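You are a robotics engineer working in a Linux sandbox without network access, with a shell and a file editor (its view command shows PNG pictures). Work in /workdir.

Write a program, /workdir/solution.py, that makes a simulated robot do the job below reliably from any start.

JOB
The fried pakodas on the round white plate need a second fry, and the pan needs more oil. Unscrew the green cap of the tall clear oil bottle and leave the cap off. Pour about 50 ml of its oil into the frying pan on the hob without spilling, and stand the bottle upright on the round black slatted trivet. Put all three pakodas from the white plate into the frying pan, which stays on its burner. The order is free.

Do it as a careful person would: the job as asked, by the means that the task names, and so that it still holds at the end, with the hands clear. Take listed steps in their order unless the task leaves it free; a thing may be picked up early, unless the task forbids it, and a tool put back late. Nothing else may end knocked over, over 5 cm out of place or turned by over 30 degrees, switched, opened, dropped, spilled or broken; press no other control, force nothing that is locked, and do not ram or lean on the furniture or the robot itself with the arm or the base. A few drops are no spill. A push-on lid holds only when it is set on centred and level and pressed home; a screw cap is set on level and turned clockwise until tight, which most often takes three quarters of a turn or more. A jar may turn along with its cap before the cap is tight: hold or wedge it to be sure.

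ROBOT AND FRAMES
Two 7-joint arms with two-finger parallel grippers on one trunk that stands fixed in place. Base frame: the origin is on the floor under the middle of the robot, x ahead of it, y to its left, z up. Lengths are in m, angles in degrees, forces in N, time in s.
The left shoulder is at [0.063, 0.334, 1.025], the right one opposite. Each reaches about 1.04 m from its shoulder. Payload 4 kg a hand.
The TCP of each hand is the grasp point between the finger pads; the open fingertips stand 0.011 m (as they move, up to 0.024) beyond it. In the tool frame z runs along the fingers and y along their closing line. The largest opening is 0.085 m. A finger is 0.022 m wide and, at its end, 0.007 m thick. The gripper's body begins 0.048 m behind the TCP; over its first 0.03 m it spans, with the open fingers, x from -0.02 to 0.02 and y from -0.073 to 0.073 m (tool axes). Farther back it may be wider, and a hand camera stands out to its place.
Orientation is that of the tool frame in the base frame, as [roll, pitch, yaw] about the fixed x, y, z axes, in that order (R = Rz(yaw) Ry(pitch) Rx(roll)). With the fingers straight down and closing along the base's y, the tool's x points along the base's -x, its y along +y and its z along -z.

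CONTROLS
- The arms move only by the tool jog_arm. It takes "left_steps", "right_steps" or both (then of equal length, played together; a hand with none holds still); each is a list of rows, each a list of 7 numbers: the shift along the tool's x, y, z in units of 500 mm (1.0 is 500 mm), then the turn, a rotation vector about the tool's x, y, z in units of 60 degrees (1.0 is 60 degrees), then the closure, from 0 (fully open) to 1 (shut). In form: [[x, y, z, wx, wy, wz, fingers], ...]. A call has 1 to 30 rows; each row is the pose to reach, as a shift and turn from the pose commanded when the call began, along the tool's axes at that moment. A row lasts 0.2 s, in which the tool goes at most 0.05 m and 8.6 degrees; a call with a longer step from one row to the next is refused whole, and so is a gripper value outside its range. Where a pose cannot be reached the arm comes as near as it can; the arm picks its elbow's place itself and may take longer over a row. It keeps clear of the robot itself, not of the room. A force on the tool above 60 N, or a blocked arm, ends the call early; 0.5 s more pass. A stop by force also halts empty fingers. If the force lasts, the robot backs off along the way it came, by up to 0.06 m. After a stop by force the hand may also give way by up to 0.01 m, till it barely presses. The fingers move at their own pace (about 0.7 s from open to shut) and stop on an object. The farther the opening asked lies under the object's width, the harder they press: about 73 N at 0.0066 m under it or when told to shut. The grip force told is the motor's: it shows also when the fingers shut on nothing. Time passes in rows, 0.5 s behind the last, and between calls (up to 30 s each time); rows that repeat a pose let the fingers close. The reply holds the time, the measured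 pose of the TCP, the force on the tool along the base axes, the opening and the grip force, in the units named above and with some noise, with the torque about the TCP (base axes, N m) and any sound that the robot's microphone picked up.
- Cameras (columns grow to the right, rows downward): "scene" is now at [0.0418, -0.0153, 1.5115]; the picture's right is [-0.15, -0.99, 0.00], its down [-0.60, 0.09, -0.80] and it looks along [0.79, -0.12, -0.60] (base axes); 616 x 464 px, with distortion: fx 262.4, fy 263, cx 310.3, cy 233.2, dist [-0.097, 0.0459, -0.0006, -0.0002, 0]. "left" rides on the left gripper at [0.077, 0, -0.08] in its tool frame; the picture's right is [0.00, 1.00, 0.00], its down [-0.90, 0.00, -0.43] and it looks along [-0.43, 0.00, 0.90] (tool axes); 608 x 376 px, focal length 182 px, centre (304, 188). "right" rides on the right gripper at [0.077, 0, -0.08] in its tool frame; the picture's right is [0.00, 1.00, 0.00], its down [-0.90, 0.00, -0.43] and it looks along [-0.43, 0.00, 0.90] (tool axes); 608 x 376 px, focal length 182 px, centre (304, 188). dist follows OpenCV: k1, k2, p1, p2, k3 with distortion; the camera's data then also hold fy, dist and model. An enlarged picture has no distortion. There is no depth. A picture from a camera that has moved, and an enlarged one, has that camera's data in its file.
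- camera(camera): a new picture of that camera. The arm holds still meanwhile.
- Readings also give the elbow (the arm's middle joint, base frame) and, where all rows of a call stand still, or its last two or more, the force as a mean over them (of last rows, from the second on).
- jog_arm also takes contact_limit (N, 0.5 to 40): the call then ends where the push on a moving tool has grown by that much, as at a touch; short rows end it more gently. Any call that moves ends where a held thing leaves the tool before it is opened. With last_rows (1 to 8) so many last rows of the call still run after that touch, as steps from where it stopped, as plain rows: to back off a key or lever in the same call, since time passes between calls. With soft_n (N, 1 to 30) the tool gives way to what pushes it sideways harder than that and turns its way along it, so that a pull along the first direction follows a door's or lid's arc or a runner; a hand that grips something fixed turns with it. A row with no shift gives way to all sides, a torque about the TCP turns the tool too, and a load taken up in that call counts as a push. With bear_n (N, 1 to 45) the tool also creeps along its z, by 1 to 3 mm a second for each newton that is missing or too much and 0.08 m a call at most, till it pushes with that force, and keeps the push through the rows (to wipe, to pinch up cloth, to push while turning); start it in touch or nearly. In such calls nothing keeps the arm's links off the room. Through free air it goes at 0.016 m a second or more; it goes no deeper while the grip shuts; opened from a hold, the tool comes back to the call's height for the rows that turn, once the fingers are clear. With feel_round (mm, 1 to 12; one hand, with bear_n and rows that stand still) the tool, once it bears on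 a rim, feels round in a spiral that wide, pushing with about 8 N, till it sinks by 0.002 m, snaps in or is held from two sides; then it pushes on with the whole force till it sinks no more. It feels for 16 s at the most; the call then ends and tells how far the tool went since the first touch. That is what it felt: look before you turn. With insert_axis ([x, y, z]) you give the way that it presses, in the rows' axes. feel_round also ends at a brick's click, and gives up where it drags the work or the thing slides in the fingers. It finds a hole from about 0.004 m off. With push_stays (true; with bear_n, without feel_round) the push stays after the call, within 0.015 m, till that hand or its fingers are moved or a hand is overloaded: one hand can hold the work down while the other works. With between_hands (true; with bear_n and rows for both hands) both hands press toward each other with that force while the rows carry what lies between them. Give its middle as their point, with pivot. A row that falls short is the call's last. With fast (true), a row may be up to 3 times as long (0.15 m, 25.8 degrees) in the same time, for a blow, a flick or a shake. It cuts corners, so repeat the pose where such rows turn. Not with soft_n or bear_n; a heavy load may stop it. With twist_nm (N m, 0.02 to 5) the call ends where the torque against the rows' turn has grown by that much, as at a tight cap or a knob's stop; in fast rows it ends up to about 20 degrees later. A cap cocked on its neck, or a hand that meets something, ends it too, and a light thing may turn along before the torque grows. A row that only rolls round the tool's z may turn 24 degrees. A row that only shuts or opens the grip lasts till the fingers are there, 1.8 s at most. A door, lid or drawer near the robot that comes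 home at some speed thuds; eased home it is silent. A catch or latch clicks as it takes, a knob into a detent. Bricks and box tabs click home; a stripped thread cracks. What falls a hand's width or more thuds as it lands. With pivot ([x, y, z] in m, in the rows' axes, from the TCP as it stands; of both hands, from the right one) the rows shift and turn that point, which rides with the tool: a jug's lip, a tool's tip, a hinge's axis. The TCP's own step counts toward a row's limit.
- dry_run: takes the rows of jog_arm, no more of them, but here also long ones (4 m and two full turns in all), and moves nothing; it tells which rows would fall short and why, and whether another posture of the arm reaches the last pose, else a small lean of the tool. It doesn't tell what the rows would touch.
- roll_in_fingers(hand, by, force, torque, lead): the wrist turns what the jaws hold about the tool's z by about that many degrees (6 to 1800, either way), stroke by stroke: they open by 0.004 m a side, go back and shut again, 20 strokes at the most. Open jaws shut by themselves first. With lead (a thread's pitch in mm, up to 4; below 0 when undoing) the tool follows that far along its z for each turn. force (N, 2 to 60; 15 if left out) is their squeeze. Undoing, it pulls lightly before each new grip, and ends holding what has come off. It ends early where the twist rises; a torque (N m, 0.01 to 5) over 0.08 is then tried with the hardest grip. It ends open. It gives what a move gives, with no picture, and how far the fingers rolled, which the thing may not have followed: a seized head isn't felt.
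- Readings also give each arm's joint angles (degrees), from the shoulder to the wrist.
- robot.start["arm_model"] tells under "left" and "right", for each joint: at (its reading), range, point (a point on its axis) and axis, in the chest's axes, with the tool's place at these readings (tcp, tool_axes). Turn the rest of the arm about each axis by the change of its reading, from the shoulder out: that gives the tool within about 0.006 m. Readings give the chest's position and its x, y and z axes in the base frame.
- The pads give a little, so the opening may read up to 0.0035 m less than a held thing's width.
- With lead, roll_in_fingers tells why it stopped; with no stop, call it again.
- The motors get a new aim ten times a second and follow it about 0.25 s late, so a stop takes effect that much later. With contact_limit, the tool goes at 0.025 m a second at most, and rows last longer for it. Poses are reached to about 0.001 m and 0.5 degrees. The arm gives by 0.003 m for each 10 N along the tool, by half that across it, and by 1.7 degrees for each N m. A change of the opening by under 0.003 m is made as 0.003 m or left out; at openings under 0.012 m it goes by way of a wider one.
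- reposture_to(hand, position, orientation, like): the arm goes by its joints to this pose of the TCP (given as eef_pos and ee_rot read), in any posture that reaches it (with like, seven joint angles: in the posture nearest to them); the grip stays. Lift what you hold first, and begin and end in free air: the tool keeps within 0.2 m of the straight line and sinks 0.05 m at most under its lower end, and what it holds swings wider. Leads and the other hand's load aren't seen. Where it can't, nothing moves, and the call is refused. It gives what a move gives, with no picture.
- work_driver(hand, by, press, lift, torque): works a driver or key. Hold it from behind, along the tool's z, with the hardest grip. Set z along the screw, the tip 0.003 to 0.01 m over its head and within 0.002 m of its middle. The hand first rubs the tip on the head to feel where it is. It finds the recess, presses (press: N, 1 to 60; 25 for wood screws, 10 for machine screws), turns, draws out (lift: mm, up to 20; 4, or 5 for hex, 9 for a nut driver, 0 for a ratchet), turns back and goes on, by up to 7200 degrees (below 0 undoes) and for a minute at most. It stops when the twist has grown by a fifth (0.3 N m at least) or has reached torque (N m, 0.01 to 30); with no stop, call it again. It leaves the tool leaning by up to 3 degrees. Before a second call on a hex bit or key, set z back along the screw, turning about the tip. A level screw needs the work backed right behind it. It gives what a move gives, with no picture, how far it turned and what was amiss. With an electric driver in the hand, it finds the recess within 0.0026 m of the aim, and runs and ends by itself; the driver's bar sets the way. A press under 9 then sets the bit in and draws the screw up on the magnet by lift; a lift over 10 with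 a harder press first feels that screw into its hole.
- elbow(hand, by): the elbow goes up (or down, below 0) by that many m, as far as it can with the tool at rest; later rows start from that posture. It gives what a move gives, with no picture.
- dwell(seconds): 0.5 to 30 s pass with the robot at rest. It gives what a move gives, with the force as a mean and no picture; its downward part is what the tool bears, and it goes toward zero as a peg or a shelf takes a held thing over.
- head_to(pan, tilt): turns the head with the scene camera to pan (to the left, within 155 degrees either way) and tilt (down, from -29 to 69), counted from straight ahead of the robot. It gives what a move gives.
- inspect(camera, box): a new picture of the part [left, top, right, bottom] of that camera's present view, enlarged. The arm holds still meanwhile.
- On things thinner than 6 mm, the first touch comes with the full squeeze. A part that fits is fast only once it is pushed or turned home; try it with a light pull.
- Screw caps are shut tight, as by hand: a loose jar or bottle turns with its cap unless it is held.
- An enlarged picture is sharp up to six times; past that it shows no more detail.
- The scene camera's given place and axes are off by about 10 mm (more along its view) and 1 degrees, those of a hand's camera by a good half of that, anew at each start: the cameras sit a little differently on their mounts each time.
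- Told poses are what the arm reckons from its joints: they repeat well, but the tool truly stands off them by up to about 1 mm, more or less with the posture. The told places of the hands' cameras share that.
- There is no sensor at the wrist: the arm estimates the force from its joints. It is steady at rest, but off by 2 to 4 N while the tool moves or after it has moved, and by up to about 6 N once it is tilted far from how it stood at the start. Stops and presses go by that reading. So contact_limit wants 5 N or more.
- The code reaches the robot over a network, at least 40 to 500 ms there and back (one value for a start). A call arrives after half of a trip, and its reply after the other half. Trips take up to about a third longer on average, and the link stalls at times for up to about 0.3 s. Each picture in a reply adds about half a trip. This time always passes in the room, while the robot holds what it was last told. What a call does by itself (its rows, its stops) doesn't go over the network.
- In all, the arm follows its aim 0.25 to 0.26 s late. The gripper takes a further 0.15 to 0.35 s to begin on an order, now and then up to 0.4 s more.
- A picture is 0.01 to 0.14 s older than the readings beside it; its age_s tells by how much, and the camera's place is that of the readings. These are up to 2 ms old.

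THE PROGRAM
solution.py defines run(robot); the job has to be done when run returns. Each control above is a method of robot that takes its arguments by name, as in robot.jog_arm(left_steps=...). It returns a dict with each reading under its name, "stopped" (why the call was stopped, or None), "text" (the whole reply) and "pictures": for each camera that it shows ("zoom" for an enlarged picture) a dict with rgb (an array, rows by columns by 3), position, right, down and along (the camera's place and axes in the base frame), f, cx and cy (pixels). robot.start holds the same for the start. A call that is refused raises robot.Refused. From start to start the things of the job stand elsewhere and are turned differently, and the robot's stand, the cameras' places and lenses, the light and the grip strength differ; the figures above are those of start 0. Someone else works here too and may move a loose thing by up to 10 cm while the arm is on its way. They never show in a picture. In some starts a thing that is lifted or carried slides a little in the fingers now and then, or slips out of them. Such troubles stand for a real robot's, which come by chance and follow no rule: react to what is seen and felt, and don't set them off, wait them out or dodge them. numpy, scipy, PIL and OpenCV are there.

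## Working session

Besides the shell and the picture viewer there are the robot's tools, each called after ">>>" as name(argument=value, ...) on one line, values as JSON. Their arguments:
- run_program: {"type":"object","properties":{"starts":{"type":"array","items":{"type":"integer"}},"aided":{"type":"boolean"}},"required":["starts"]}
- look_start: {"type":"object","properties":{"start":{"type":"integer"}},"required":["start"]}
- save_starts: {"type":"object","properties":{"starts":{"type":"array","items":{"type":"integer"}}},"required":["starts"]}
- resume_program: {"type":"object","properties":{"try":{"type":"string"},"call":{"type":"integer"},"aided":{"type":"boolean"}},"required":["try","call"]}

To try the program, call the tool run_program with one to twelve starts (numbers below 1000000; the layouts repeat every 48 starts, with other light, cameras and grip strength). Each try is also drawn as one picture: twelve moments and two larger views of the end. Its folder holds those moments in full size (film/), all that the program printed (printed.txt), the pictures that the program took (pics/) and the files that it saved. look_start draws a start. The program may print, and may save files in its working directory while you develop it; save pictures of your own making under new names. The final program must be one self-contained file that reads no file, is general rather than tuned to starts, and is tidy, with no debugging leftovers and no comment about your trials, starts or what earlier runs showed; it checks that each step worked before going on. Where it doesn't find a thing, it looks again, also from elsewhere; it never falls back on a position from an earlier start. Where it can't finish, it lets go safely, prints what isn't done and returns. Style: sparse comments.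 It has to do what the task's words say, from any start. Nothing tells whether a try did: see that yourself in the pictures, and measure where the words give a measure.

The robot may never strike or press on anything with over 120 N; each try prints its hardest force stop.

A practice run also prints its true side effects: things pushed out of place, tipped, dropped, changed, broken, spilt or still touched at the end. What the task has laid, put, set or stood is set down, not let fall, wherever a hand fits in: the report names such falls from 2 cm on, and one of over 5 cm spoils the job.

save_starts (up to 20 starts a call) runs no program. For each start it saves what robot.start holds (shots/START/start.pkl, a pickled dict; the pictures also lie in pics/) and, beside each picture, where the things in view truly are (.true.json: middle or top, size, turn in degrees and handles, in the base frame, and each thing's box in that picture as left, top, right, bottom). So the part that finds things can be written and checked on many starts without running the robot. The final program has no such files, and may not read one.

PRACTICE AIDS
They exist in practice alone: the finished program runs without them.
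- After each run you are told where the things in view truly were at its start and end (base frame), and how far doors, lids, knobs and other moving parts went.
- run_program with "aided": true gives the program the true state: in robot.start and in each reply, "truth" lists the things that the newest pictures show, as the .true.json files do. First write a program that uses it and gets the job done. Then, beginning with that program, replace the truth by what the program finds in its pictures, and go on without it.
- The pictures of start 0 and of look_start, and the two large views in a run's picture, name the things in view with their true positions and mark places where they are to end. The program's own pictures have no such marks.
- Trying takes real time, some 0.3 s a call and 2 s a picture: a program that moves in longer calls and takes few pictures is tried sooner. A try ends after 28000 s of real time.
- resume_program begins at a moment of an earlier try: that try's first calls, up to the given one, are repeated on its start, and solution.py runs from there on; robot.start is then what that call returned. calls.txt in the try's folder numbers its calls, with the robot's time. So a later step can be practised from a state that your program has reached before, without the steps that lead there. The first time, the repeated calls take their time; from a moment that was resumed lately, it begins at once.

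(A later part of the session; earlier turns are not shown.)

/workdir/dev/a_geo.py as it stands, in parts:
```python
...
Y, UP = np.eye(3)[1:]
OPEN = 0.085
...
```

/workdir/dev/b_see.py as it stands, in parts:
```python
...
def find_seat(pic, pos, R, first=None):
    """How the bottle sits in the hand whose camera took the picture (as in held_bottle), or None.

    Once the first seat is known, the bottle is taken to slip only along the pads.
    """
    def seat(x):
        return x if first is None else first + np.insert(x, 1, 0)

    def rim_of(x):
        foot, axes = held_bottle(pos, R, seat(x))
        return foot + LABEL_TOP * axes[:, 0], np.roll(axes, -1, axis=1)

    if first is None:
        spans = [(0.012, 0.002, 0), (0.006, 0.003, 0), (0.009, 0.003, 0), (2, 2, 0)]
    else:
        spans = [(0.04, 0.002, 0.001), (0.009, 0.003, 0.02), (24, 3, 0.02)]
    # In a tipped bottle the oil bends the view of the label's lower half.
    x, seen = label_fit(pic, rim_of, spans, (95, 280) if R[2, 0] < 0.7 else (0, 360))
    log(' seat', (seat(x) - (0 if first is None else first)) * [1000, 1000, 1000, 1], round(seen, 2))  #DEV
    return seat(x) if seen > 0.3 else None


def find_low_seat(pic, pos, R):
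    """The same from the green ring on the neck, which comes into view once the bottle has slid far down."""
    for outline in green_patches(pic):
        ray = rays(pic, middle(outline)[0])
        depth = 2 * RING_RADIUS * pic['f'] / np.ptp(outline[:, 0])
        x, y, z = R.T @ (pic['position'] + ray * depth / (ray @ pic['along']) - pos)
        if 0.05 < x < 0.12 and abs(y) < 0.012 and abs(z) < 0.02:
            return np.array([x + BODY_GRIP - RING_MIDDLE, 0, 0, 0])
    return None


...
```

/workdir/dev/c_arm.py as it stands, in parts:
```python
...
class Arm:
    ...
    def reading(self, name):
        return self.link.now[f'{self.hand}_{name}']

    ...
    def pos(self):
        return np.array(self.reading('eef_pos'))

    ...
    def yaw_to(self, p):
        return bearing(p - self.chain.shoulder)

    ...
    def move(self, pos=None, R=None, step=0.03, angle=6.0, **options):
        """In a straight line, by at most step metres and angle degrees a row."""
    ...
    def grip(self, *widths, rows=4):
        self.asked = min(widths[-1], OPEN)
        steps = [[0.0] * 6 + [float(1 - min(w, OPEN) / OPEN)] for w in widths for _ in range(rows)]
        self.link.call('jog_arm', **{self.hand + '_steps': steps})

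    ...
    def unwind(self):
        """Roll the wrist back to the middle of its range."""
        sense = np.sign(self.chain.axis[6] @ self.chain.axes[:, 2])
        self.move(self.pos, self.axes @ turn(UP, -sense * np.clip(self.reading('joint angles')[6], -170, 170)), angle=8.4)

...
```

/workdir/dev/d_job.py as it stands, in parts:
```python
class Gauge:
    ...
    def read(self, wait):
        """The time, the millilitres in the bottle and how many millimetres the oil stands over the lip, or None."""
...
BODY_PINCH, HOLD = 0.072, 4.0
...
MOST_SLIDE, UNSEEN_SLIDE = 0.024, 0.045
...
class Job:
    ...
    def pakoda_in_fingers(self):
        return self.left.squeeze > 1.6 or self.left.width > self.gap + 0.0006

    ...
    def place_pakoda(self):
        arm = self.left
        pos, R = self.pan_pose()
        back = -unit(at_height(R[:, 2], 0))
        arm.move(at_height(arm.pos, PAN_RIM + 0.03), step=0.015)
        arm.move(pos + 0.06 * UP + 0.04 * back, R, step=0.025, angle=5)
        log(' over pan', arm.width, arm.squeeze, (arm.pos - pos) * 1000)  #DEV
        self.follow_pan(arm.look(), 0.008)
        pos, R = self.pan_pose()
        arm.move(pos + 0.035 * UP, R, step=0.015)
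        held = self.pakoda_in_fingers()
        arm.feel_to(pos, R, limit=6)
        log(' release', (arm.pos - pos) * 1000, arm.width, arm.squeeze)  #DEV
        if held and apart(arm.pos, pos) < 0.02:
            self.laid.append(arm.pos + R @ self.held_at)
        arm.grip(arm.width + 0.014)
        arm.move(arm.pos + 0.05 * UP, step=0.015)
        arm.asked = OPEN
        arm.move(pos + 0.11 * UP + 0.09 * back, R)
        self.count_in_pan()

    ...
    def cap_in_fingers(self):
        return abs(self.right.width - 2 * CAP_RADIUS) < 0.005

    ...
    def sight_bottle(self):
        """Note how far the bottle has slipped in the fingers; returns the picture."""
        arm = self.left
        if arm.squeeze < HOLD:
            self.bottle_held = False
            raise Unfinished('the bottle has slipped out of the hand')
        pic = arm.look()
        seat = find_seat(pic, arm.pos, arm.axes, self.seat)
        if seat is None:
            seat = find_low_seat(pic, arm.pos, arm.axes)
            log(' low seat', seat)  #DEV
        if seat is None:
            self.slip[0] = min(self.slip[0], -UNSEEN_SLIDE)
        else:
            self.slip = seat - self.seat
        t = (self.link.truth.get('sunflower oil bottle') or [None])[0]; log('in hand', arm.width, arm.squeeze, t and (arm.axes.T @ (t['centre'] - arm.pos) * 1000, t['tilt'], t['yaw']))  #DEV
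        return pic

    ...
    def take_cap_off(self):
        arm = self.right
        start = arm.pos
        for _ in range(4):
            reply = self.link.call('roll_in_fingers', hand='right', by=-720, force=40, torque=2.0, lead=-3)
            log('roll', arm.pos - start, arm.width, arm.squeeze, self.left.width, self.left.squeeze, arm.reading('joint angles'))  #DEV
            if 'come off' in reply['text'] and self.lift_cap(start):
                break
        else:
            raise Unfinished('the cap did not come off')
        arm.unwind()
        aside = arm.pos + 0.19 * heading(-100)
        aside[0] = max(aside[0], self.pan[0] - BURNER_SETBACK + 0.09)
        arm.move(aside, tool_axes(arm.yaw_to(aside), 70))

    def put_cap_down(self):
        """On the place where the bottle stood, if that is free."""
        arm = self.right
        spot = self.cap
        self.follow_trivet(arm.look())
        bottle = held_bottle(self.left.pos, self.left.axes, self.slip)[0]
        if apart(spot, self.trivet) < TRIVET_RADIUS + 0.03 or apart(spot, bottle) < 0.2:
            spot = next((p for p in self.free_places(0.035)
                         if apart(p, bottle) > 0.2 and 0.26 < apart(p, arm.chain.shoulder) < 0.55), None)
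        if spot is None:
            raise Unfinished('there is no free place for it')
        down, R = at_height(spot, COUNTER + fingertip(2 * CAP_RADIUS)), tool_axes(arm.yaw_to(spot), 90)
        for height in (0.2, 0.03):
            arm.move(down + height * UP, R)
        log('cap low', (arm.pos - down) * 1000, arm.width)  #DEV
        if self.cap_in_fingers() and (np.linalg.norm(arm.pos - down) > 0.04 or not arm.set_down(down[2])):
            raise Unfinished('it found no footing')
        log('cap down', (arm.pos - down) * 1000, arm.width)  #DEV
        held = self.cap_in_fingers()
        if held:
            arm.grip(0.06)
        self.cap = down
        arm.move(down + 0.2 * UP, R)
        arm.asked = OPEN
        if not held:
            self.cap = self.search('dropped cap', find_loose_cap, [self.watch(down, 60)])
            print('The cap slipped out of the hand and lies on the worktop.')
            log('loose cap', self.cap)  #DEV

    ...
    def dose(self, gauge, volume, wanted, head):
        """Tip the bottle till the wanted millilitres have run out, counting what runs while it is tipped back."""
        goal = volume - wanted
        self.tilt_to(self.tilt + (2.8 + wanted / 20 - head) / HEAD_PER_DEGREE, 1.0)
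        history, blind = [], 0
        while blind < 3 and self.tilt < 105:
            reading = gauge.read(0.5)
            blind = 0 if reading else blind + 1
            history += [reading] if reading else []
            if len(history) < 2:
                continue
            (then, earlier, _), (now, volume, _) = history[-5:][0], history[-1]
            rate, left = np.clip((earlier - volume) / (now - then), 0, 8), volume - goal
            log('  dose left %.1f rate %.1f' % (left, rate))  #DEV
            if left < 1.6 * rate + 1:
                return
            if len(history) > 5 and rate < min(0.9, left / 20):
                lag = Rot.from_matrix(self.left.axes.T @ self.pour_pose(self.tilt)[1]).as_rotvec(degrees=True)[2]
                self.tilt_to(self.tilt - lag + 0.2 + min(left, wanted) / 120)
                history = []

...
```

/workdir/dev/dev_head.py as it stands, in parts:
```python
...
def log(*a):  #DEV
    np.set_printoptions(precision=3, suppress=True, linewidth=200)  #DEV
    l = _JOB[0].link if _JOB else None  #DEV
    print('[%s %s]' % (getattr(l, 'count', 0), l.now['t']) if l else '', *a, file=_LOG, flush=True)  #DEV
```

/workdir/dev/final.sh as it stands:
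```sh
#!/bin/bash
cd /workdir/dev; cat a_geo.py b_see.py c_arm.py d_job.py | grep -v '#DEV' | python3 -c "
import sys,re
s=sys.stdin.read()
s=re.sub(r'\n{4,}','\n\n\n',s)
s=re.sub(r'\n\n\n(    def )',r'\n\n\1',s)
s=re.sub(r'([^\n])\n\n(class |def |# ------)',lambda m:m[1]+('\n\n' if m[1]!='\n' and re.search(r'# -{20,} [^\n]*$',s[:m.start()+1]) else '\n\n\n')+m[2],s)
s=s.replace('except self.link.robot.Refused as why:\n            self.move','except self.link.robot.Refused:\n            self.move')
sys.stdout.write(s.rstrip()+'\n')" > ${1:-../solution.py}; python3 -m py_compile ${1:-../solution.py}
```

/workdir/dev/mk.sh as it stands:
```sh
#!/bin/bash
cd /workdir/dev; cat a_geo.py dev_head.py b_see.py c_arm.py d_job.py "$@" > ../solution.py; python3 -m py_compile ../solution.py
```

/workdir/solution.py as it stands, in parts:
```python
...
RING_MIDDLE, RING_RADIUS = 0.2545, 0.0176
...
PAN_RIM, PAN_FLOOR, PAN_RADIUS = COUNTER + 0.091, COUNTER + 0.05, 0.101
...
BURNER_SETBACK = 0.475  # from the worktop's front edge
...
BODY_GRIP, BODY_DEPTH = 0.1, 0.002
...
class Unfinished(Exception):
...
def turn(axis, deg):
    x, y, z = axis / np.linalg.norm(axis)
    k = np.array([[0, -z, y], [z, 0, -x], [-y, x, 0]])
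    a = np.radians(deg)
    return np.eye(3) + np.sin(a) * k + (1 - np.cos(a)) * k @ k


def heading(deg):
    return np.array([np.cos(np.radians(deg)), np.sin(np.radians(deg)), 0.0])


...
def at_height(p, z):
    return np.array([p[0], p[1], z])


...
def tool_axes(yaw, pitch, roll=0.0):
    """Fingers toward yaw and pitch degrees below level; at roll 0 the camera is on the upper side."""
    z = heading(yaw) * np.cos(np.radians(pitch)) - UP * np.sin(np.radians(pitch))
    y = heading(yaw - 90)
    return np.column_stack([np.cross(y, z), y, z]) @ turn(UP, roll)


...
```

```bash
cd /workdir/runs; for d in 038_start966 038_start998; do echo == $d; grep -n "" $d/log.txt | sed -n '/ body /,$p' | grep -v "rise\|gauge tilt" | cut -c1-230; done; cut -c1-250 /tmp/mock48.txt | grep -v "^Poured"
```

```text
== 038_start966
93:[213 382.1] body 0.0763 24.9
94:[214 382.1]  seat [-1.068 -0.68   3.1    1.06 ] 0.62
95:[214 382.1] pour pitch 5.952753854091215
96:[215 410.5]    ! roll_in_fingers it has come off its thread and is still held {'fingers rolled': -370.0, 'strokes': 3}
97:[215 410.5] roll [0.001 0.001 0.008] 0.0361 64.1 0.0763 24.6 [-44.2, 25.5, -47.7, 60.6, 18.8, 100.6, 175.5]
98:[221 425.8]  seat [-0.223  0.     0.01   0.06 ] 0.57
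99:[221 425.8] in hand 0.0763 24.7 (array([36.   , -0.702, -0.167]), 0, -68.0)
100:[224 434.0]  trivet [ 0.594 -0.266  0.888] err mm [-0.698  0.957] true [0.595, -0.267, 0.879] -177.0 0
101:[226 439.4] cap low [-0.437 -0.526 30.173] 0.0361
102:[227 443.8]    ! jog_arm stopped in row 19 (right hand): the force on the tool changed by as much as was asked; the commanded pose now lies on the row's line, as far along as  {}
103:[227 443.8] cap down [-0.737 -0.726  0.773] 0.0361
104:[231 451.8]  pan [ 0.887 -0.1    0.961] err mm [-0.843 -0.199] true [0.854, -0.176, 0.948] -114.0 0
105:[232 451.8]  seat [ 0.233  0.     0.488 -0.021] 0.76
106:[232 451.8] in hand 0.0763 24.1 (array([37.304,  0.107, -0.502]), 1, -8.0)
107:[235 458.2]  seat [-0.795  0.    -0.167 -0.009] 0.67
108:[235 458.2] in hand 0.0763 25.3 (array([36.5  , -0.916, -0.377]), 76, -10.0)
145:[281 507.8]   dose left 35.5 rate 2.1
148:[283 509.2]   dose left 28.2 rate 3.6
151:[285 510.7]   dose left 21.1 rate 4.0
154:[287 512.2]   dose left 18.1 rate 3.5
157:[289 513.7]   dose left 15.7 rate 3.4
160:[291 515.1]   dose left 14.0 rate 2.4
163:[293 516.6]   dose left 12.5 rate 1.5
166:[295 518.1]   dose left 11.7 rate 1.1
169:[297 519.5]   dose left 10.5 rate 0.9
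172:[299 521.0]   dose left 10.1 rate 0.7
175:[301 522.5]   dose left 7.7 rate 0.8
178:[303 524.0]   dose left 7.9 rate 0.6
181:[305 525.4]   dose left 6.1 rate 0.8
184:[307 526.9]   dose left 5.8 rate 0.7
187:[309 528.4]   dose left 5.5 rate 0.4
190:[311 529.8]   dose left 2.4 rate 0.9
211:[337 559.1] POURED 45.5 [405.411 404.426 402.341 404.123 407.107] [358.935 359.649 357.025 361.482 360.729] [86.302 86.652 87.002 87.352 87.702]
216:[342 563.6]   dose left 4.2 rate 0.3
219:[344 565.0]   dose left 2.7 rate 0.7
222:[346 566.5]   dose left 2.6 rate 0.5
225:[348 568.0]   dose left 2.6 rate 0.3
228:[350 569.5]   dose left 2.8 rate 0.2
231:[352 570.9]   dose left 2.6 rate 0.0
236:[357 574.8]   dose left -8.7 rate 4.1
257:[383 602.7] POURED 60.0 [405.411 404.426 402.341 404.123 407.107] [342.846 343.771 347.392 346.106 345.666] [86.302 86.652 87.002 87.352 87.702]
258:[388 609.9] trivet [ 0.594 -0.268  0.888] err mm [-1.01  -0.597] true [0.595, -0.267, 0.879] -177.0 0
259:[391 611.4]  seat [ 0.004  0.     0.504 -0.021] 0.74
260:[391 611.4] in hand 0.0763 24.8 (array([37.099, -0.354, -0.462]), 0, -9.0)
261:[395 621.2]  trivet [ 0.594 -0.268  0.888] err mm [-1.298 -0.73 ] true [0.595, -0.267, 0.879] -177.0 0
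262:[396 621.2]  seat [-1.434  0.    -0.013  0.132] 0.57
263:[396 621.2] in hand 0.0763 23.8 (array([34.2  , -1.328, -1.003]), 0, -66.0)
264:[399 628.7]    ! jog_arm stopped in row 14 (left hand): the force on the tool changed by as much as was asked; the commanded pose now lies on the row's line, as far along as t {}
265:[399 628.7] stood [ 0.22  -0.308  0.671] [-1.434  0.    -0.013  0.132]
266:[404 636.8]  label [24.746  0.931 -0.318 -0.265] 0.68
267:[404 636.8] end True [{'name': 'sunflower oil bottle', 'centre': [0.595, -0.269, 1.024], 'size': [0.08, 0.08, 0.273], 'yaw': -66.0, 'tilt': 0, 'foot_top_z': [0.888, 1.161]}] [ 0.594 -0.268  0.888]
== 038_start998
90:[212 340.9] body 0.0756 35.7
91:[213 340.9]  seat [-1.429 -0.627  4.512  1.528] 0.67
92:[213 340.9] pour pitch 3.025383274593122
93:[214 368.5]    ! roll_in_fingers it has come off its thread and is still held {'fingers rolled': -370.0, 'strokes': 3}
94:[214 368.5] roll [-0.001 -0.     0.009] 0.0359 61.4 0.0756 35.4 [-22.4, 21.9, -30.8, 61.6, 10.7, 99.2, 158.3]
95:[220 382.5]  seat [ 0.082  0.     0.173 -0.004] 0.61
96:[220 382.5] in hand 0.0756 35.6 (array([36.494, -0.157, -1.2  ]), 0, -159.0)
97:[222 389.2]  trivet [ 0.505 -0.083  0.888] err mm [0.473 2.81 ] true [0.505, -0.086, 0.879] -114.0 0
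98:[224 394.1] cap low [-0.756 -0.528 29.173] 0.0359
99:[225 398.4]    ! jog_arm stopped in row 18 (right hand): the force on the tool changed by as much as was asked; the commanded pose now lies on the row's line, as far along as  {}
100:[225 398.4] cap down [-1.056 -0.628  0.873] 0.0359
101:[229 405.6]  pan [ 0.891 -0.047  0.961] err mm [3.05  3.143] true [0.854, -0.126, 0.948] -114.0 0
102:[230 405.6]  seat [-8.106  0.    -3.483  0.148] 0.61
103:[230 405.6] in hand 0.0756 35.6 (array([28.191,  0.523, -2.851]), 1, -96.0)
104:[233 412.1]  seat [-7.935  0.    -3.848  0.457] 0.55
105:[233 412.1] in hand 0.0756 36.0 (array([28.237,  0.549, -2.81 ]), 76, -95.0)
142:[279 455.3]   dose left 42.1 rate 0.8
145:[281 456.5]   dose left 40.1 rate 1.2
148:[283 457.6]   dose left 37.6 rate 1.6
151:[285 458.8]   dose left 35.7 rate 1.6
154:[287 460.0]   dose left 34.1 rate 1.7
157:[289 461.2]   dose left 32.9 rate 1.5
160:[291 462.3]   dose left 30.4 rate 1.5
163:[293 463.5]   dose left 29.2 rate 1.4
166:[295 464.7]   dose left 27.8 rate 1.3
169:[297 465.9]   dose left 28.9 rate 0.8
174:[302 469.0]   dose left 16.2 rate 2.0
177:[304 470.1]   dose left 13.4 rate 2.3
180:[306 471.3]   dose left 11.5 rate 2.0
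183:[308 472.5]   dose left 9.8 rate 1.9
186:[310 473.7]   dose left 8.5 rate 1.7
189:[312 474.9]   dose left 7.0 rate 1.3
192:[314 476.1]   dose left 6.1 rate 1.1
195:[316 477.3]   dose left 5.2 rate 1.0
198:[318 478.4]   dose left 4.4 rate 0.9
201:[320 479.6]   dose left 3.4 rate 0.8
204:[322 480.8]   dose left 2.9 rate 0.7
207:[324 481.9]   dose left 3.6 rate 0.3
210:[326 483.1]   dose left 2.6 rate 0.4
213:[328 484.3]   dose left -1.2 rate 1.0
234:[354 509.3] POURED 50.3 [398.54  398.184 399.435 396.2   396.4  ] [348.292 344.019 346.827 348.163 348.414] [86.203 86.553 86.903 87.253 87.603]
235:[359 514.8] trivet [ 0.506 -0.084  0.888] err mm [0.772 2.448] true [0.505, -0.086, 0.879] -114.0 0
236:[362 516.0]  seat [-8.504  0.    -2.72   0.6  ] 0.62
237:[362 516.0] in hand 0.0756 35.0 (array([27.797,  0.338, -2.712]), 1, -96.0)
238:[366 524.3]  trivet [ 0.505 -0.084  0.888] err mm [0.245 1.897] true [0.505, -0.086, 0.879] -114.0 0
239:[367 524.3]  seat [-11.047   0.     -0.776   2.085] 0.52
240:[367 524.3] in hand 0.0756 34.7 (array([25.845,  0.279, -3.826]), 1, -156.0)
241:[370 530.6]    ! jog_arm stopped in row 14 (left hand): the force on the tool changed by as much as was asked; the commanded pose now lies on the row's line, as far along as t {}
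242:[370 530.6] stood [0.342 0.037 0.161] [-11.047   0.     -0.776   2.085]
243:[375 537.5]  label [24.145  0.519  0.86  -0.122] 0.7
244:[375 537.5] end True [{'name': 'sunflower oil bottle', 'centre': [0.506, -0.083, 1.024], 'size': [0.08, 0.08, 0.273], 'yaw': -156.0, 'tilt': 0, 'foot_top_z': [0.888, 1.161]}] [ 0.506 -0.084  0.888]
{60: 1161.0, 63: 1149.0, 66: 1130.0, 69: 1104.0, 72: 1066.0, 75: 1011.0, 78: 926.0, 81: 796.0, 84: 653.0, 87: 510.0, 90: 369.0, 93: 229.0, 96: 104.0, 99: 39.0}
0 t 552 after pour 101 calls 308 pics 110 V0 303 poured 44.3 inpan 3 off 0.001  
1 t 540 after pour 114 calls 325 pics 119 V0 471 poured 56.0 inpan 3 off 0.001  
2 t 515 after pour 86 calls 334 pics 121 V0 317 poured 46.1 inpan 3 off 0.000  
3 t 496 after pour 115 calls 362 pics 133 V0 405 poured 53.0 inpan 3 off 0.001  
4 t 575 after pour 80 calls 279 pics 96 V0 315 poured 46.1 inpan 3 off 0.001  
5 t 648 after pour 141 calls 362 pics 134 V0 351 poured 50.8 inpan 3 off 0.001  
6 t 573 after pour 101 calls 333 pics 120 V0 367 poured 49.8 inpan 3 off 0.000  
7 t 571 after pour 122 calls 323 pics 115 V0 341 poured 50.7 inpan 3 off 0.001  
8 t 489 after pour 86 calls 303 pics 109 V0 442 poured 53.4 inpan 3 off 0.001  
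9 t 593 after pour 121 calls 310 pics 111 V0 440 poured 45.7 inpan 3 off 0.001  
10 t 588 after pour 98 calls 293 pics 103 V0 327 poured 48.7 inpan 3 off 0.001  
11 t 466 after pour 82 calls 318 pics 115 V0 305 poured 50.7 inpan 3 off 0.001  
12 t 620 after pour 190 calls 443 pics 165 V0 332 poured 40.7 inpan 3 off 0.000  
13 t 627 after pour 110 calls 327 pics 118 V0 347 poured 50.3 inpan 3 off 0.000  
14 t 572 after pour 104 calls 297 pics 105 V0 455 poured 47.2 inpan 3 off 0.001  
15 t 560 after pour 104 calls 308 pics 110 V0 308 poured 55.6 inpan 3 off 0.001  
16 t 583 after pour 138 calls 345 pics 125 V0 363 poured 44.2 inpan 3 off 0.001 [('attempt/open_bottle/take_cap_off/lift_cap/feel_to/move', 'right', [0.47, -0.43, 1.15], [-19, 15, -7, 69, 2, 96, 175], np.float64(0.0))] 
17 t 589 after pour 118 calls 304 pics 105 V0 366 poured 51.4 inpan 3 off 0.001  
18 t 566 after pour 113 calls 361 pics 133 V0 315 poured 57.3 inpan 3 off 0.000  
19 t 669 after pour 213 calls 448 pics 167 V0 311 poured 43.1 inpan 3 off 0.000  
20 t 486 after pour 83 calls 308 pics 110 V0 394 poured 48.1 inpan 3 off 0.001  
21 t 592 after pour 123 calls 313 pics 110 V0 316 poured 52.4 inpan 3 off 0.001  
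22 t 609 after pour 169 calls 406 pics 150 V0 418 poured 40.8 inpan 3 off 0.001  
23 t 667 after pour 211 calls 390 pics 141 V0 320 poured 42.4 inpan 3 off 0.001  
24 t 501 after pour 87 calls 313 pics 113 V0 391 poured 46.2 inpan 3 off 0.001  
25 t 566 after pour 150 calls 411 pics 152 V0 366 poured 53.9 inpan 3 off 0.000  
26 t 617 after pour 158 calls 390 pics 145 V0 428 poured 48.6 inpan 3 off 0.001  
27 t 660 after pour 167 calls 385 pics 142 V0 358 poured 48.1 inpan 3 off 0.000  
28 t 600 after pour 123 calls 318 pics 115 V0 306 poured 55.1 inpan 3 off 0.001  
29 t 511 after pour 138 calls 387 pics 143 V0 348 poured 48.9 inpan 3 off 0.001  
30 t 508 after pour 77 calls 325 pics 117 V0 407 poured 51.0 inpan 3 off 0.000 [('attempt/open_bottle/take_cap_off/lift_cap/feel_to/move', 'right', [0.5, -0.44, 1.15], [-11, 20, 6, 62, -2, 98, 175], np.float64(0.0))] 
31 t 600 after pour 118 calls 310 pics 111 V0 385 poured 48.8 inpan 3 off 0.001  
32 t 521 after pour 131 calls 362 pics 130 V0 358 poured 52.4 inpan 3 off 0.001 [('attempt/open_bottle/take_cap_off/lift_cap/feel_to/move', 'right', [0.45, -0.53, 1.15], [-23, 17, 6, 67, -2, 97, 174], np.float64(0.0))] 
33 t 499 after pour 71 calls 283 pics 98 V0 346 poured 51.7 inpan 3 off 0.001  
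34 t 484 after pour 119 calls 375 pics 140 V0 417 poured 52.3 inpan 3 off 0.001  
35 t 530 after pour 96 calls 337 pics 123 V0 470 poured 53.7 inpan 3 off 0.000  
36 t 502 after pour 84 calls 335 pics 121 V0 373 poured 46.4 inpan 3 off 0.001 [('attempt/open_bottle/take_cap_off/lift_cap/feel_to/move', 'right', [0.5, -0.43, 1.15], [-13, 19, 0, 63, 0, 98, 175], np.float64(0.0))] 
37 t 565 after pour 110 calls 310 pics 111 V0 427 poured 57.4 inpan 3 off 0.001  
38 t 558 after pour 95 calls 331 pics 120 V0 414 poured 47.1 inpan 3 off 0.000  
39 t 505 after pour 74 calls 284 pics 99 V0 355 poured 47.9 inpan 3 off 0.001 [('attempt/open_bottle/take_cap_off/lift_cap/feel_to/move', 'right', [0.4, -0.23, 1.15], [2, 7, -17, 80, 2, 94, 175], np.float64(0.0))] 
40 t 647 after pour 184 calls 370 pics 135 V0 311 poured 54.5 inpan 3 off 0.001  
41 t 602 after pour 117 calls 305 pics 109 V0 449 poured 54.2 inpan 3 off 0.000  
42 t 543 after pour 82 calls 277 pics 96 V0 426 poured 52.9 inpan 3 off 0.001  
43 t 524 after pour 77 calls 277 pics 96 V0 451 poured 52.5 inpan 3 off 0.001  
44 t 458 after pour 79 calls 309 pics 111 V0 474 poured 49.1 inpan 3 off 0.001  
45 t 554 after pour 88 calls 314 pics 112 V0 446 poured 49.1 inpan 3 off 0.000  
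46 t 669 after pour 185 calls 357 pics 128 V0 412 poured 50.1 inpan 3 off 0.001  
47 t 583 after pour 119 calls 311 pics 109 V0 319 poured 50.6 inpan 3 off 0.001  
```

```bash
cd /workdir/dev; python3 - <<'E'
def sub(f,a,b):
    s=open(f).read(); assert s.count(a)==1,(f,a,s.count(a)); open(f,'w').write(s.replace(a,b))
sub('d_job.py','''            if left < 1.6 * rate + 1:
                return
            if len(history) > 5 and rate < min(0.9, left / 20):
''','''            stalled = len(history) > 5 and rate < min(0.9, left / 20)
            if left < (3.5 if stalled else 1.6 * rate + 1):
                return
            if stalled:
''')
E
cat > e24.py <<'E'


_slides = [0.07, 0.04]
_cp, _gb, _ws, _cif = Job.carry_to_pan, Job.grip_body, Job.well_seated, Job.cap_in_fingers
def _slide(job):
    if _slides:
        d = _slides.pop(0); a = job.left
        a.grip(OPEN); a.move(a.pos + d * UP, step=0.005); a.grip(BODY_PINCH); log('STAGED', d, a.width, a.squeeze)
def cp(self):
    self.staged = True; _slide(self); return _cp(self)
def gb(self, foot):
    _gb(self, foot)
    if getattr(self, 'staged', False): _slide(self)
_once = [1]
def ws(self):
    if self.tilt > 70 and _once:
        _once.pop(); log('STAGED bad seat'); return False
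    return _ws(self)
_drop = [1]
def cif(self):
    if _drop and self.right.pos[2] < 0.95:
        _drop.pop(); self.right.grip(0.06); self.right.grip(0); log('STAGED cap drop')
    return _cif(self)
Job.carry_to_pan, Job.grip_body, Job.well_seated, Job.cap_in_fingers = cp, gb, ws, cif
Job.move_pakodas = lambda self: None
E
./mk.sh e24.py
```

```text
(no output)
```

>>> run_program(starts=[994], aided=true)

```text
start 994: the program ran to its end; ended at 531 s after 295 calls; force stops 0; side effects: none; picture: runs/039_start994/film.png
truly, at the start (base frame, m): sunflower oil bottle middle [0.505, -0.45, 1.006], turned -98.0 degrees; frying pan middle [0.804, -0.176, 0.948], turned -114.0 degrees; trivet top [0.523, -0.173, 0.888], turned 170.0 degrees; pakoda middle [0.485, 0.22, 0.889], turned -90.0 degrees; pakoda middle [0.485, 0.14, 0.888], turned -90.0 degrees; pakoda middle [0.55, 0.18, 0.889], turned -90.0 degrees; lid middle [0.505, -0.45, 1.137], turned -98.0 degrees; side plate middle [0.51, 0.18, 0.88], turned -90.0 degrees; trivet middle [0.523, -0.173, 0.879], turned 170.0 degrees
truly, at the end (base frame, m): sunflower oil bottle middle [0.528, -0.183, 1.024], turned -75.0 degrees; frying pan middle [0.804, -0.176, 0.948], turned -114.0 degrees; trivet top [0.523, -0.173, 0.888], turned 170.0 degrees; pakoda middle [0.485, 0.22, 0.889], turned -90.0 degrees; pakoda middle [0.485, 0.14, 0.888], turned -90.0 degrees; trivet middle [0.523, -0.173, 0.879], turned 170.0 degrees; side plate middle [0.51, 0.18, 0.88], turned -90.0 degrees; large burner cap middle [0.826, -0.087, 0.905], turned -90.0 degrees; large burner crown middle [0.826, -0.087, 0.895], turned -90.0 degrees; front left knob middle [0.688, -0.4, 0.904], turned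 to 160.0 degrees (shut 0.0, open 160.0); back left knob middle [0.688, -0.478, 0.904], turned to 0.0 degrees (shut 0.0, open 160.0); middle knob middle [0.688, -0.556, 0.904], turned to 0.0 degrees (shut 0.0, open 160.0)
truly, parts that move: front left knob turns from 0 (shut) to 160 (open) degrees: 160 at the start, 160 to 160 on the way, 160 at the end; back left knob turns from 0 (shut) to 160 (open) degrees: 0 at the start, 0 to 0 on the way, 0 at the end; middle knob turns from 0 (shut) to 160 (open) degrees: 0 at the start, 0 to 0 on the way, 0 at the end; back right knob turns from 0 (shut) to 160 (open) degrees: 0 at the start, 0 to 0 on the way, 0 at the end; front right knob turns from 0 (shut) to 160 (open) degrees: 0 at the start, 0 to 0 on the way, 0 at the end
The cap slipped out of the hand and lies on the worktop.
Poured about 52 ml of oil.
```

```bash
cd /workdir/runs; d=039_start994; grep -n "" $d/log.txt | sed -n '/ body /,$p' | grep -v "rise\|gauge tilt\|dose left" | cut -c1-200
```

```text
16:[56 124.4] body 0.0764 23.8
17:[57 124.4]  seat [-1.47  -1.488  3.269  1.32 ] 0.63
18:[57 124.4] pour pitch 8.61637176903334
19:[58 151.4]    ! roll_in_fingers it has come off its thread and is still held {'fingers rolled': -320.0, 'strokes': 3}
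20:[58 151.4] roll [0.002 0.001 0.008] 0.0364 61.0 0.0764 23.7 [-30.6, 23.5, -27.7, 58.8, 11.0, 100.1, 159.0]
21:[61 161.3]    ! jog_arm stopped in row 9 (right hand): the held thing left the tool; the commanded pose is now the measured one {'heard': 'thud'}
22:[64 170.1] STAGED 0.07 0.0767 29.3
23:[67 174.8]  seat [ 9.166  0.     0.026 -1.443] 0.08
24:[67 174.8]  low seat [-0.07  0.    0.    0.  ]
25:[67 174.8] in hand 0.0764 28.7 (array([-34.3  ,  -0.896,  -0.421]), 0, -71.0)
26:[68 174.8]  seat [ 9.817  0.    -0.004 -1.079] 0.08
27:[68 174.8]  low seat [-0.07  0.    0.    0.  ]
28:[68 174.8] in hand 0.0764 28.7 (array([-34.3  ,  -0.896,  -0.421]), 0, -71.0)
29:[70 178.8]  seat [37.765  0.    -4.635  0.629] 0.09
30:[70 178.8]  low seat [-0.07  0.    0.    0.  ]
31:[70 178.8] in hand 0.0764 28.8 (array([-34.793,  -0.549,  -0.687]), 1, -71.0)
32:[72 185.0]    ! jog_arm stopped in row 13 (left hand): the force on the tool changed by as much as was asked; the commanded pose now lies on the row's line, as far along as t {}
33:[73 187.2]    ! jog_arm stopped in row 7 (left hand): the force on the tool changed by as much as was asked; the commanded pose now lies on the row's line, as far along as th {}
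34:[73 187.2] stood [ 0.137 -0.734  3.268] [-68.128   1.488  -3.269  -1.32 ]
35:[78 195.3]  label [19.897  0.985  2.577  7.326] 0.72
36:[78 195.3] end True [{'name': 'sunflower oil bottle', 'centre': [0.51, -0.457, 1.006], 'size': [0.08, 0.08, 0.273], 'yaw': -70.0, 'tilt': 0, 'foot_top_z': [0.87, 1.143]}] [ 0.505 -0.45   0.87 ]
37:[82 205.7] body 0.0767 24.5
38:[83 205.7]  seat [-1.573 -1.299 11.819  1.263] 0.62
39:[83 205.7] pour pitch 8.619641576339477
40:[86 213.5] STAGED 0.04 0.0764 28.5
41:[89 218.7]  seat [-40.75    0.      0.465  -0.015] 0.29
42:[89 218.7]  low seat None
43:[89 218.7] in hand 0.0764 28.6 (array([-4.512, -0.971,  7.804]), 0, -71.0)
44:[90 218.7]  seat [-41.031   0.      0.535  -0.016] 0.29
45:[90 218.7]  low seat None
46:[90 218.7] in hand 0.0764 28.6 (array([-4.512, -0.971,  7.804]), 0, -71.0)
47:[92 223.8]  seat [-40.311   0.      0.636  -0.003] 0.3
48:[92 223.8] in hand 0.0764 28.6 (array([-3.474, -0.799,  8.382]), 1, -71.0)
49:[94 230.7]    ! jog_arm stopped in row 16 (left hand): the force on the tool changed by as much as was asked; the commanded pose now lies on the row's line, as far along as t {}
50:[94 230.7] stood [ 0.034  0.68  -0.611] [-40.311   0.      0.636  -0.003]
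51:[99 239.0]  label [19.021  1.068  1.138  8.085] 0.71
52:[99 239.0] end True [{'name': 'sunflower oil bottle', 'centre': [0.509, -0.458, 1.006], 'size': [0.08, 0.08, 0.273], 'yaw': -71.0, 'tilt': 0, 'foot_top_z': [0.87, 1.143]}] [ 0.505 -0.45   0.87 ]
53:[102 249.0] body 0.0767 23.7
54:[103 249.0]  seat [-1.3   -1.406 12.7    0.879] 0.64
55:[103 249.0] pour pitch 8.661846915781446
56:[106 255.4]  seat [ 0.03   0.     0.27  -0.044] 0.62
57:[106 255.4] in hand 0.0767 24.1 (array([35.9  , -0.617,  8.619]), 0, -72.0)
58:[108 262.8]  trivet [ 0.522 -0.172  0.888] err mm [-0.704  1.213] true [0.523, -0.173, 0.879] 170.0 0
59:[110 268.7] cap low [-0.517  0.605 30.173] 0.0
60:[112 273.6] STAGED cap drop
61:[112 273.6] cap down [-0.117  0.505 30.273] 0.0
62:[115 279.5] loose cap [ 0.531 -0.752  0.888]
63:[117 283.2]  pan [ 0.841 -0.098  0.961] err mm [2.961 2.422] true [0.804, -0.176, 0.948] -114.0 0
64:[118 283.2]  seat [ 0.68   0.     0.365 -0.248] 0.74
65:[118 283.2] in hand 0.0767 24.7 (array([36.506, -1.586,  9.139]), 0, -12.0)
66:[121 290.3]  seat [-1.942  0.    -0.007 -0.361] 0.7
67:[121 290.3] in hand 0.0767 24.6 (array([34.836,  0.746,  8.651]), 76, -10.0)
68:[121 290.3] STAGED bad seat
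69:[124 296.6] trivet [ 0.523 -0.171  0.888] err mm [0.242 1.527] true [0.523, -0.173, 0.879] 170.0 0
70:[127 298.5]  seat [-5.81   0.    -0.412  0.874] 0.63
71:[127 298.5] in hand 0.0764 23.6 (array([30.051, -0.843,  8.057]), 1, -15.0)
72:[131 308.1]  trivet [ 0.523 -0.172  0.888] err mm [-0.317  1.284] true [0.523, -0.173, 0.879] 170.0 0
73:[132 308.1]  seat [-5.921  0.    -0.408  1.3  ] 0.54
74:[132 308.1] in hand 0.0764 24.1 (array([31.379, -0.783,  7.509]), 0, -74.0)
75:[134 315.7]    ! jog_arm stopped in row 14 (left hand): the force on the tool changed by as much as was asked; the commanded pose now lies on the row's line, as far along as t {}
76:[134 315.7] stood [-0.412 -0.239  0.836] [-5.921  0.    -0.408  1.3  ]
77:[139 324.2]  label [15.907  0.746  0.998  8.437] 0.72
78:[139 324.2] end True [{'name': 'sunflower oil bottle', 'centre': [0.527, -0.18, 1.024], 'size': [0.08, 0.08, 0.273], 'yaw': -74.0, 'tilt': 0, 'foot_top_z': [0.888, 1.161]}] [ 0.523 -0.171  0.888]
79:[142 333.6] body 0.0764 23.6
80:[143 333.6]  seat [-1.939 -1.343 13.531  1.275] 0.61
81:[143 333.6] pour pitch 8.724227650001145
82:[146 339.6]  seat [ 0.052  0.     0.046 -0.161] 0.59
83:[146 339.6] in hand 0.0764 23.5 (array([36.604, -0.528,  8.345]), 0, -74.0)
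84:[149 348.6]  pan [ 0.841 -0.098  0.961] err mm [2.947 2.408] true [0.804, -0.176, 0.948] -114.0 0
85:[150 348.6]  seat [ 1.088  0.    -0.023 -0.335] 0.72
86:[150 348.6] in hand 0.0764 23.7 (array([36.29 , -1.246,  9.571]), 0, -15.0)
87:[153 355.7]  seat [-5.183  0.    -1.114 -0.003] 0.63
88:[153 355.7] in hand 0.0764 24.0 (array([30.11 , -0.423,  8.921]), 76, -12.0)
216:[275 496.2] POURED 52.1 [405.483 411.462 408.947 406.083 411.169] [361.238 357.292 354.434 358.596 351.89 ] [85.87 86.22 86.57 86.92 87.27]
217:[280 503.7] trivet [ 0.523 -0.172  0.888] err mm [0.274 1.43 ] true [0.523, -0.173, 0.879] 170.0 0
218:[283 505.6]  seat [-9.622  0.     0.089  0.948] 0.55
219:[283 505.6] in hand 0.0764 23.4 (array([25.3  , -1.419,  9.294]), 2, -15.0)
220:[287 515.3]  trivet [ 0.523 -0.172  0.888] err mm [-0.274  1.131] true [0.523, -0.173, 0.879] 170.0 0
221:[288 515.3]  seat [-17.455   0.      0.37    1.389] 0.39
222:[288 515.3] in hand 0.0764 23.4 (array([17.915, -0.737,  8.829]), 1, -75.0)
223:[290 522.4]    ! jog_arm stopped in row 14 (left hand): the force on the tool changed by as much as was asked; the commanded pose now lies on the row's line, as far along as t {}
224:[290 522.4] stood [-0.076 -0.301  1.689] [-17.455   0.      0.37    1.389]
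225:[295 530.0]  label [15.119  0.615  0.089 11.501] 0.73
226:[295 530.0] end True [{'name': 'sunflower oil bottle', 'centre': [0.528, -0.183, 1.024], 'size': [0.08, 0.08, 0.273], 'yaw': -75.0, 'tilt': 0, 'foot_top_z': [0.888, 1.161]}] [ 0.523 -0.172  0.888]
```

```bash
cd /workdir/dev; python3 - <<'E'
def sub(f,a,b):
    s=open(f).read(); assert s.count(a)==1,(f,a,s.count(a)); open(f,'w').write(s.replace(a,b))
sub('b_see.py','''def find_low_seat(pic, pos, R):
    """The same from the green ring on the neck, which comes into view once the bottle has slid far down."""''','''def find_long_slide(pic, pos, R):
    """How far the bottle has slid down, from the green ring on its neck, which shows after a long slide; or None."""''')
sub('b_see.py',"return np.array([x + BODY_GRIP - RING_MIDDLE, 0, 0, 0])","return RING_MIDDLE - BODY_GRIP - x")
sub('b_see.py',"return seat(x) if seen > 0.3 else None","return seat(x) if seen > 0.23 else None")
sub('d_job.py','''        if seat is None:
            seat = find_low_seat(pic, arm.pos, arm.axes)
            log(' low seat', seat)  #DEV
        if seat is None:
            self.slip[0] = min(self.slip[0], -UNSEEN_SLIDE)
        else:
''','''        if seat is None:
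            self.slip[0] = -(find_long_slide(pic, arm.pos, arm.axes) or max(-self.slip[0], UNSEEN_SLIDE))
            log(' long slide', self.slip)  #DEV
        else:
''')
sub('c_arm.py',"        self.move(self.pos, self.axes @ turn(UP, -sense * np.clip(self.reading('joint angles')[6], -170, 170)), angle=8.4)",
"        roll = -sense * np.clip(self.reading('joint angles')[6], -170, 170)\n        return self.move(self.pos, self.axes @ turn(UP, roll), angle=8.4)")
sub('d_job.py','''        arm.unwind()
        aside = arm.pos + 0.19 * heading(-100)
        aside[0] = max(aside[0], self.pan[0] - BURNER_SETBACK + 0.09)
        arm.move(aside, tool_axes(arm.yaw_to(aside), 70))
''','''        aside = arm.pos + 0.19 * heading(-100)
        aside[0] = max(aside[0], self.pan[0] - BURNER_SETBACK + 0.09)
        if not any(arm.unwind() and arm.move(aside, tool_axes(arm.yaw_to(aside), 70)) for _ in range(3)):
            raise Unfinished('the right hand did not get clear of the bottle')
''')
sub('d_job.py','''        for height in (0.2, 0.03):
            arm.move(down + height * UP, R)
''','''        for height in (0.2, 0.03):
            if self.cap_in_fingers():
                arm.move(down + height * UP, R)
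''')
sub('d_job.py','''        arm.move(at_height(arm.pos, PAN_RIM + 0.03), step=0.015)
        arm.move(pos + 0.06 * UP + 0.04 * back, R, step=0.025, angle=5)
''','''        carried = (arm.move(at_height(arm.pos, PAN_RIM + 0.03), step=0.015)
                   and arm.move(pos + 0.06 * UP + 0.04 * back, R, step=0.025, angle=5))
        if not carried:
            if self.pakoda_in_fingers():
                raise Unfinished('the way to the pan is blocked')
            print('A pakoda slipped out of the hand.')
            arm.asked = OPEN
            arm.move(at_height(arm.pos, 1.05))
            return
''')
E
grep -n "stopped\|  ! " ../runs/036_*/log.txt | grep -v "changed by as much\|come off" | cut -c1-200; grep -n "stopped in row" ../runs/036_*/log.txt | grep "left hand" | awk -F'[][]' '{print $2}' | tr '\n' ';'
./final.sh; python3 lint.py ../solution.py; timeout 100 python3 mock.py 6 34 35 16 2>&1 | cut -c1-200
```

```text
366 555.5;412 578.0;428 582.8;413 609.3;67 126.0;181 313.0;415 634.6;337 601.9;357 521.0;169 296.5;409 605.3;157 296.4;172 321.4;378 634.0;393 543.1;385 598.6;159 304.1;365 608.1;left 965     def fit_to_open(self, p):
left 1018             if arm.axes[2, 2] < -0.999 and self.fit_to_open(self.cap):
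6 t 572 after pour 100 calls 331 pics 118 V0 367 poured 49.8 inpan 3 off 0.000  
34 t 483 after pour 118 calls 373 pics 138 V0 417 poured 52.3 inpan 3 off 0.001  
35 t 530 after pour 95 calls 335 pics 121 V0 470 poured 53.7 inpan 3 off 0.000  
16 t 582 after pour 137 calls 343 pics 123 V0 363 poured 44.2 inpan 3 off 0.001 [('attempt/open_bottle/take_cap_off/lift_cap/feel_to/move', 'right', [0.47, -0.43, 1.15], [-19, 15, -7, 69, 2, 96, 175],
Poured about 50 ml of oil.
Poured about 54 ml of oil.
Poured about 55 ml of oil.
Poured about 50 ml of oil.
```

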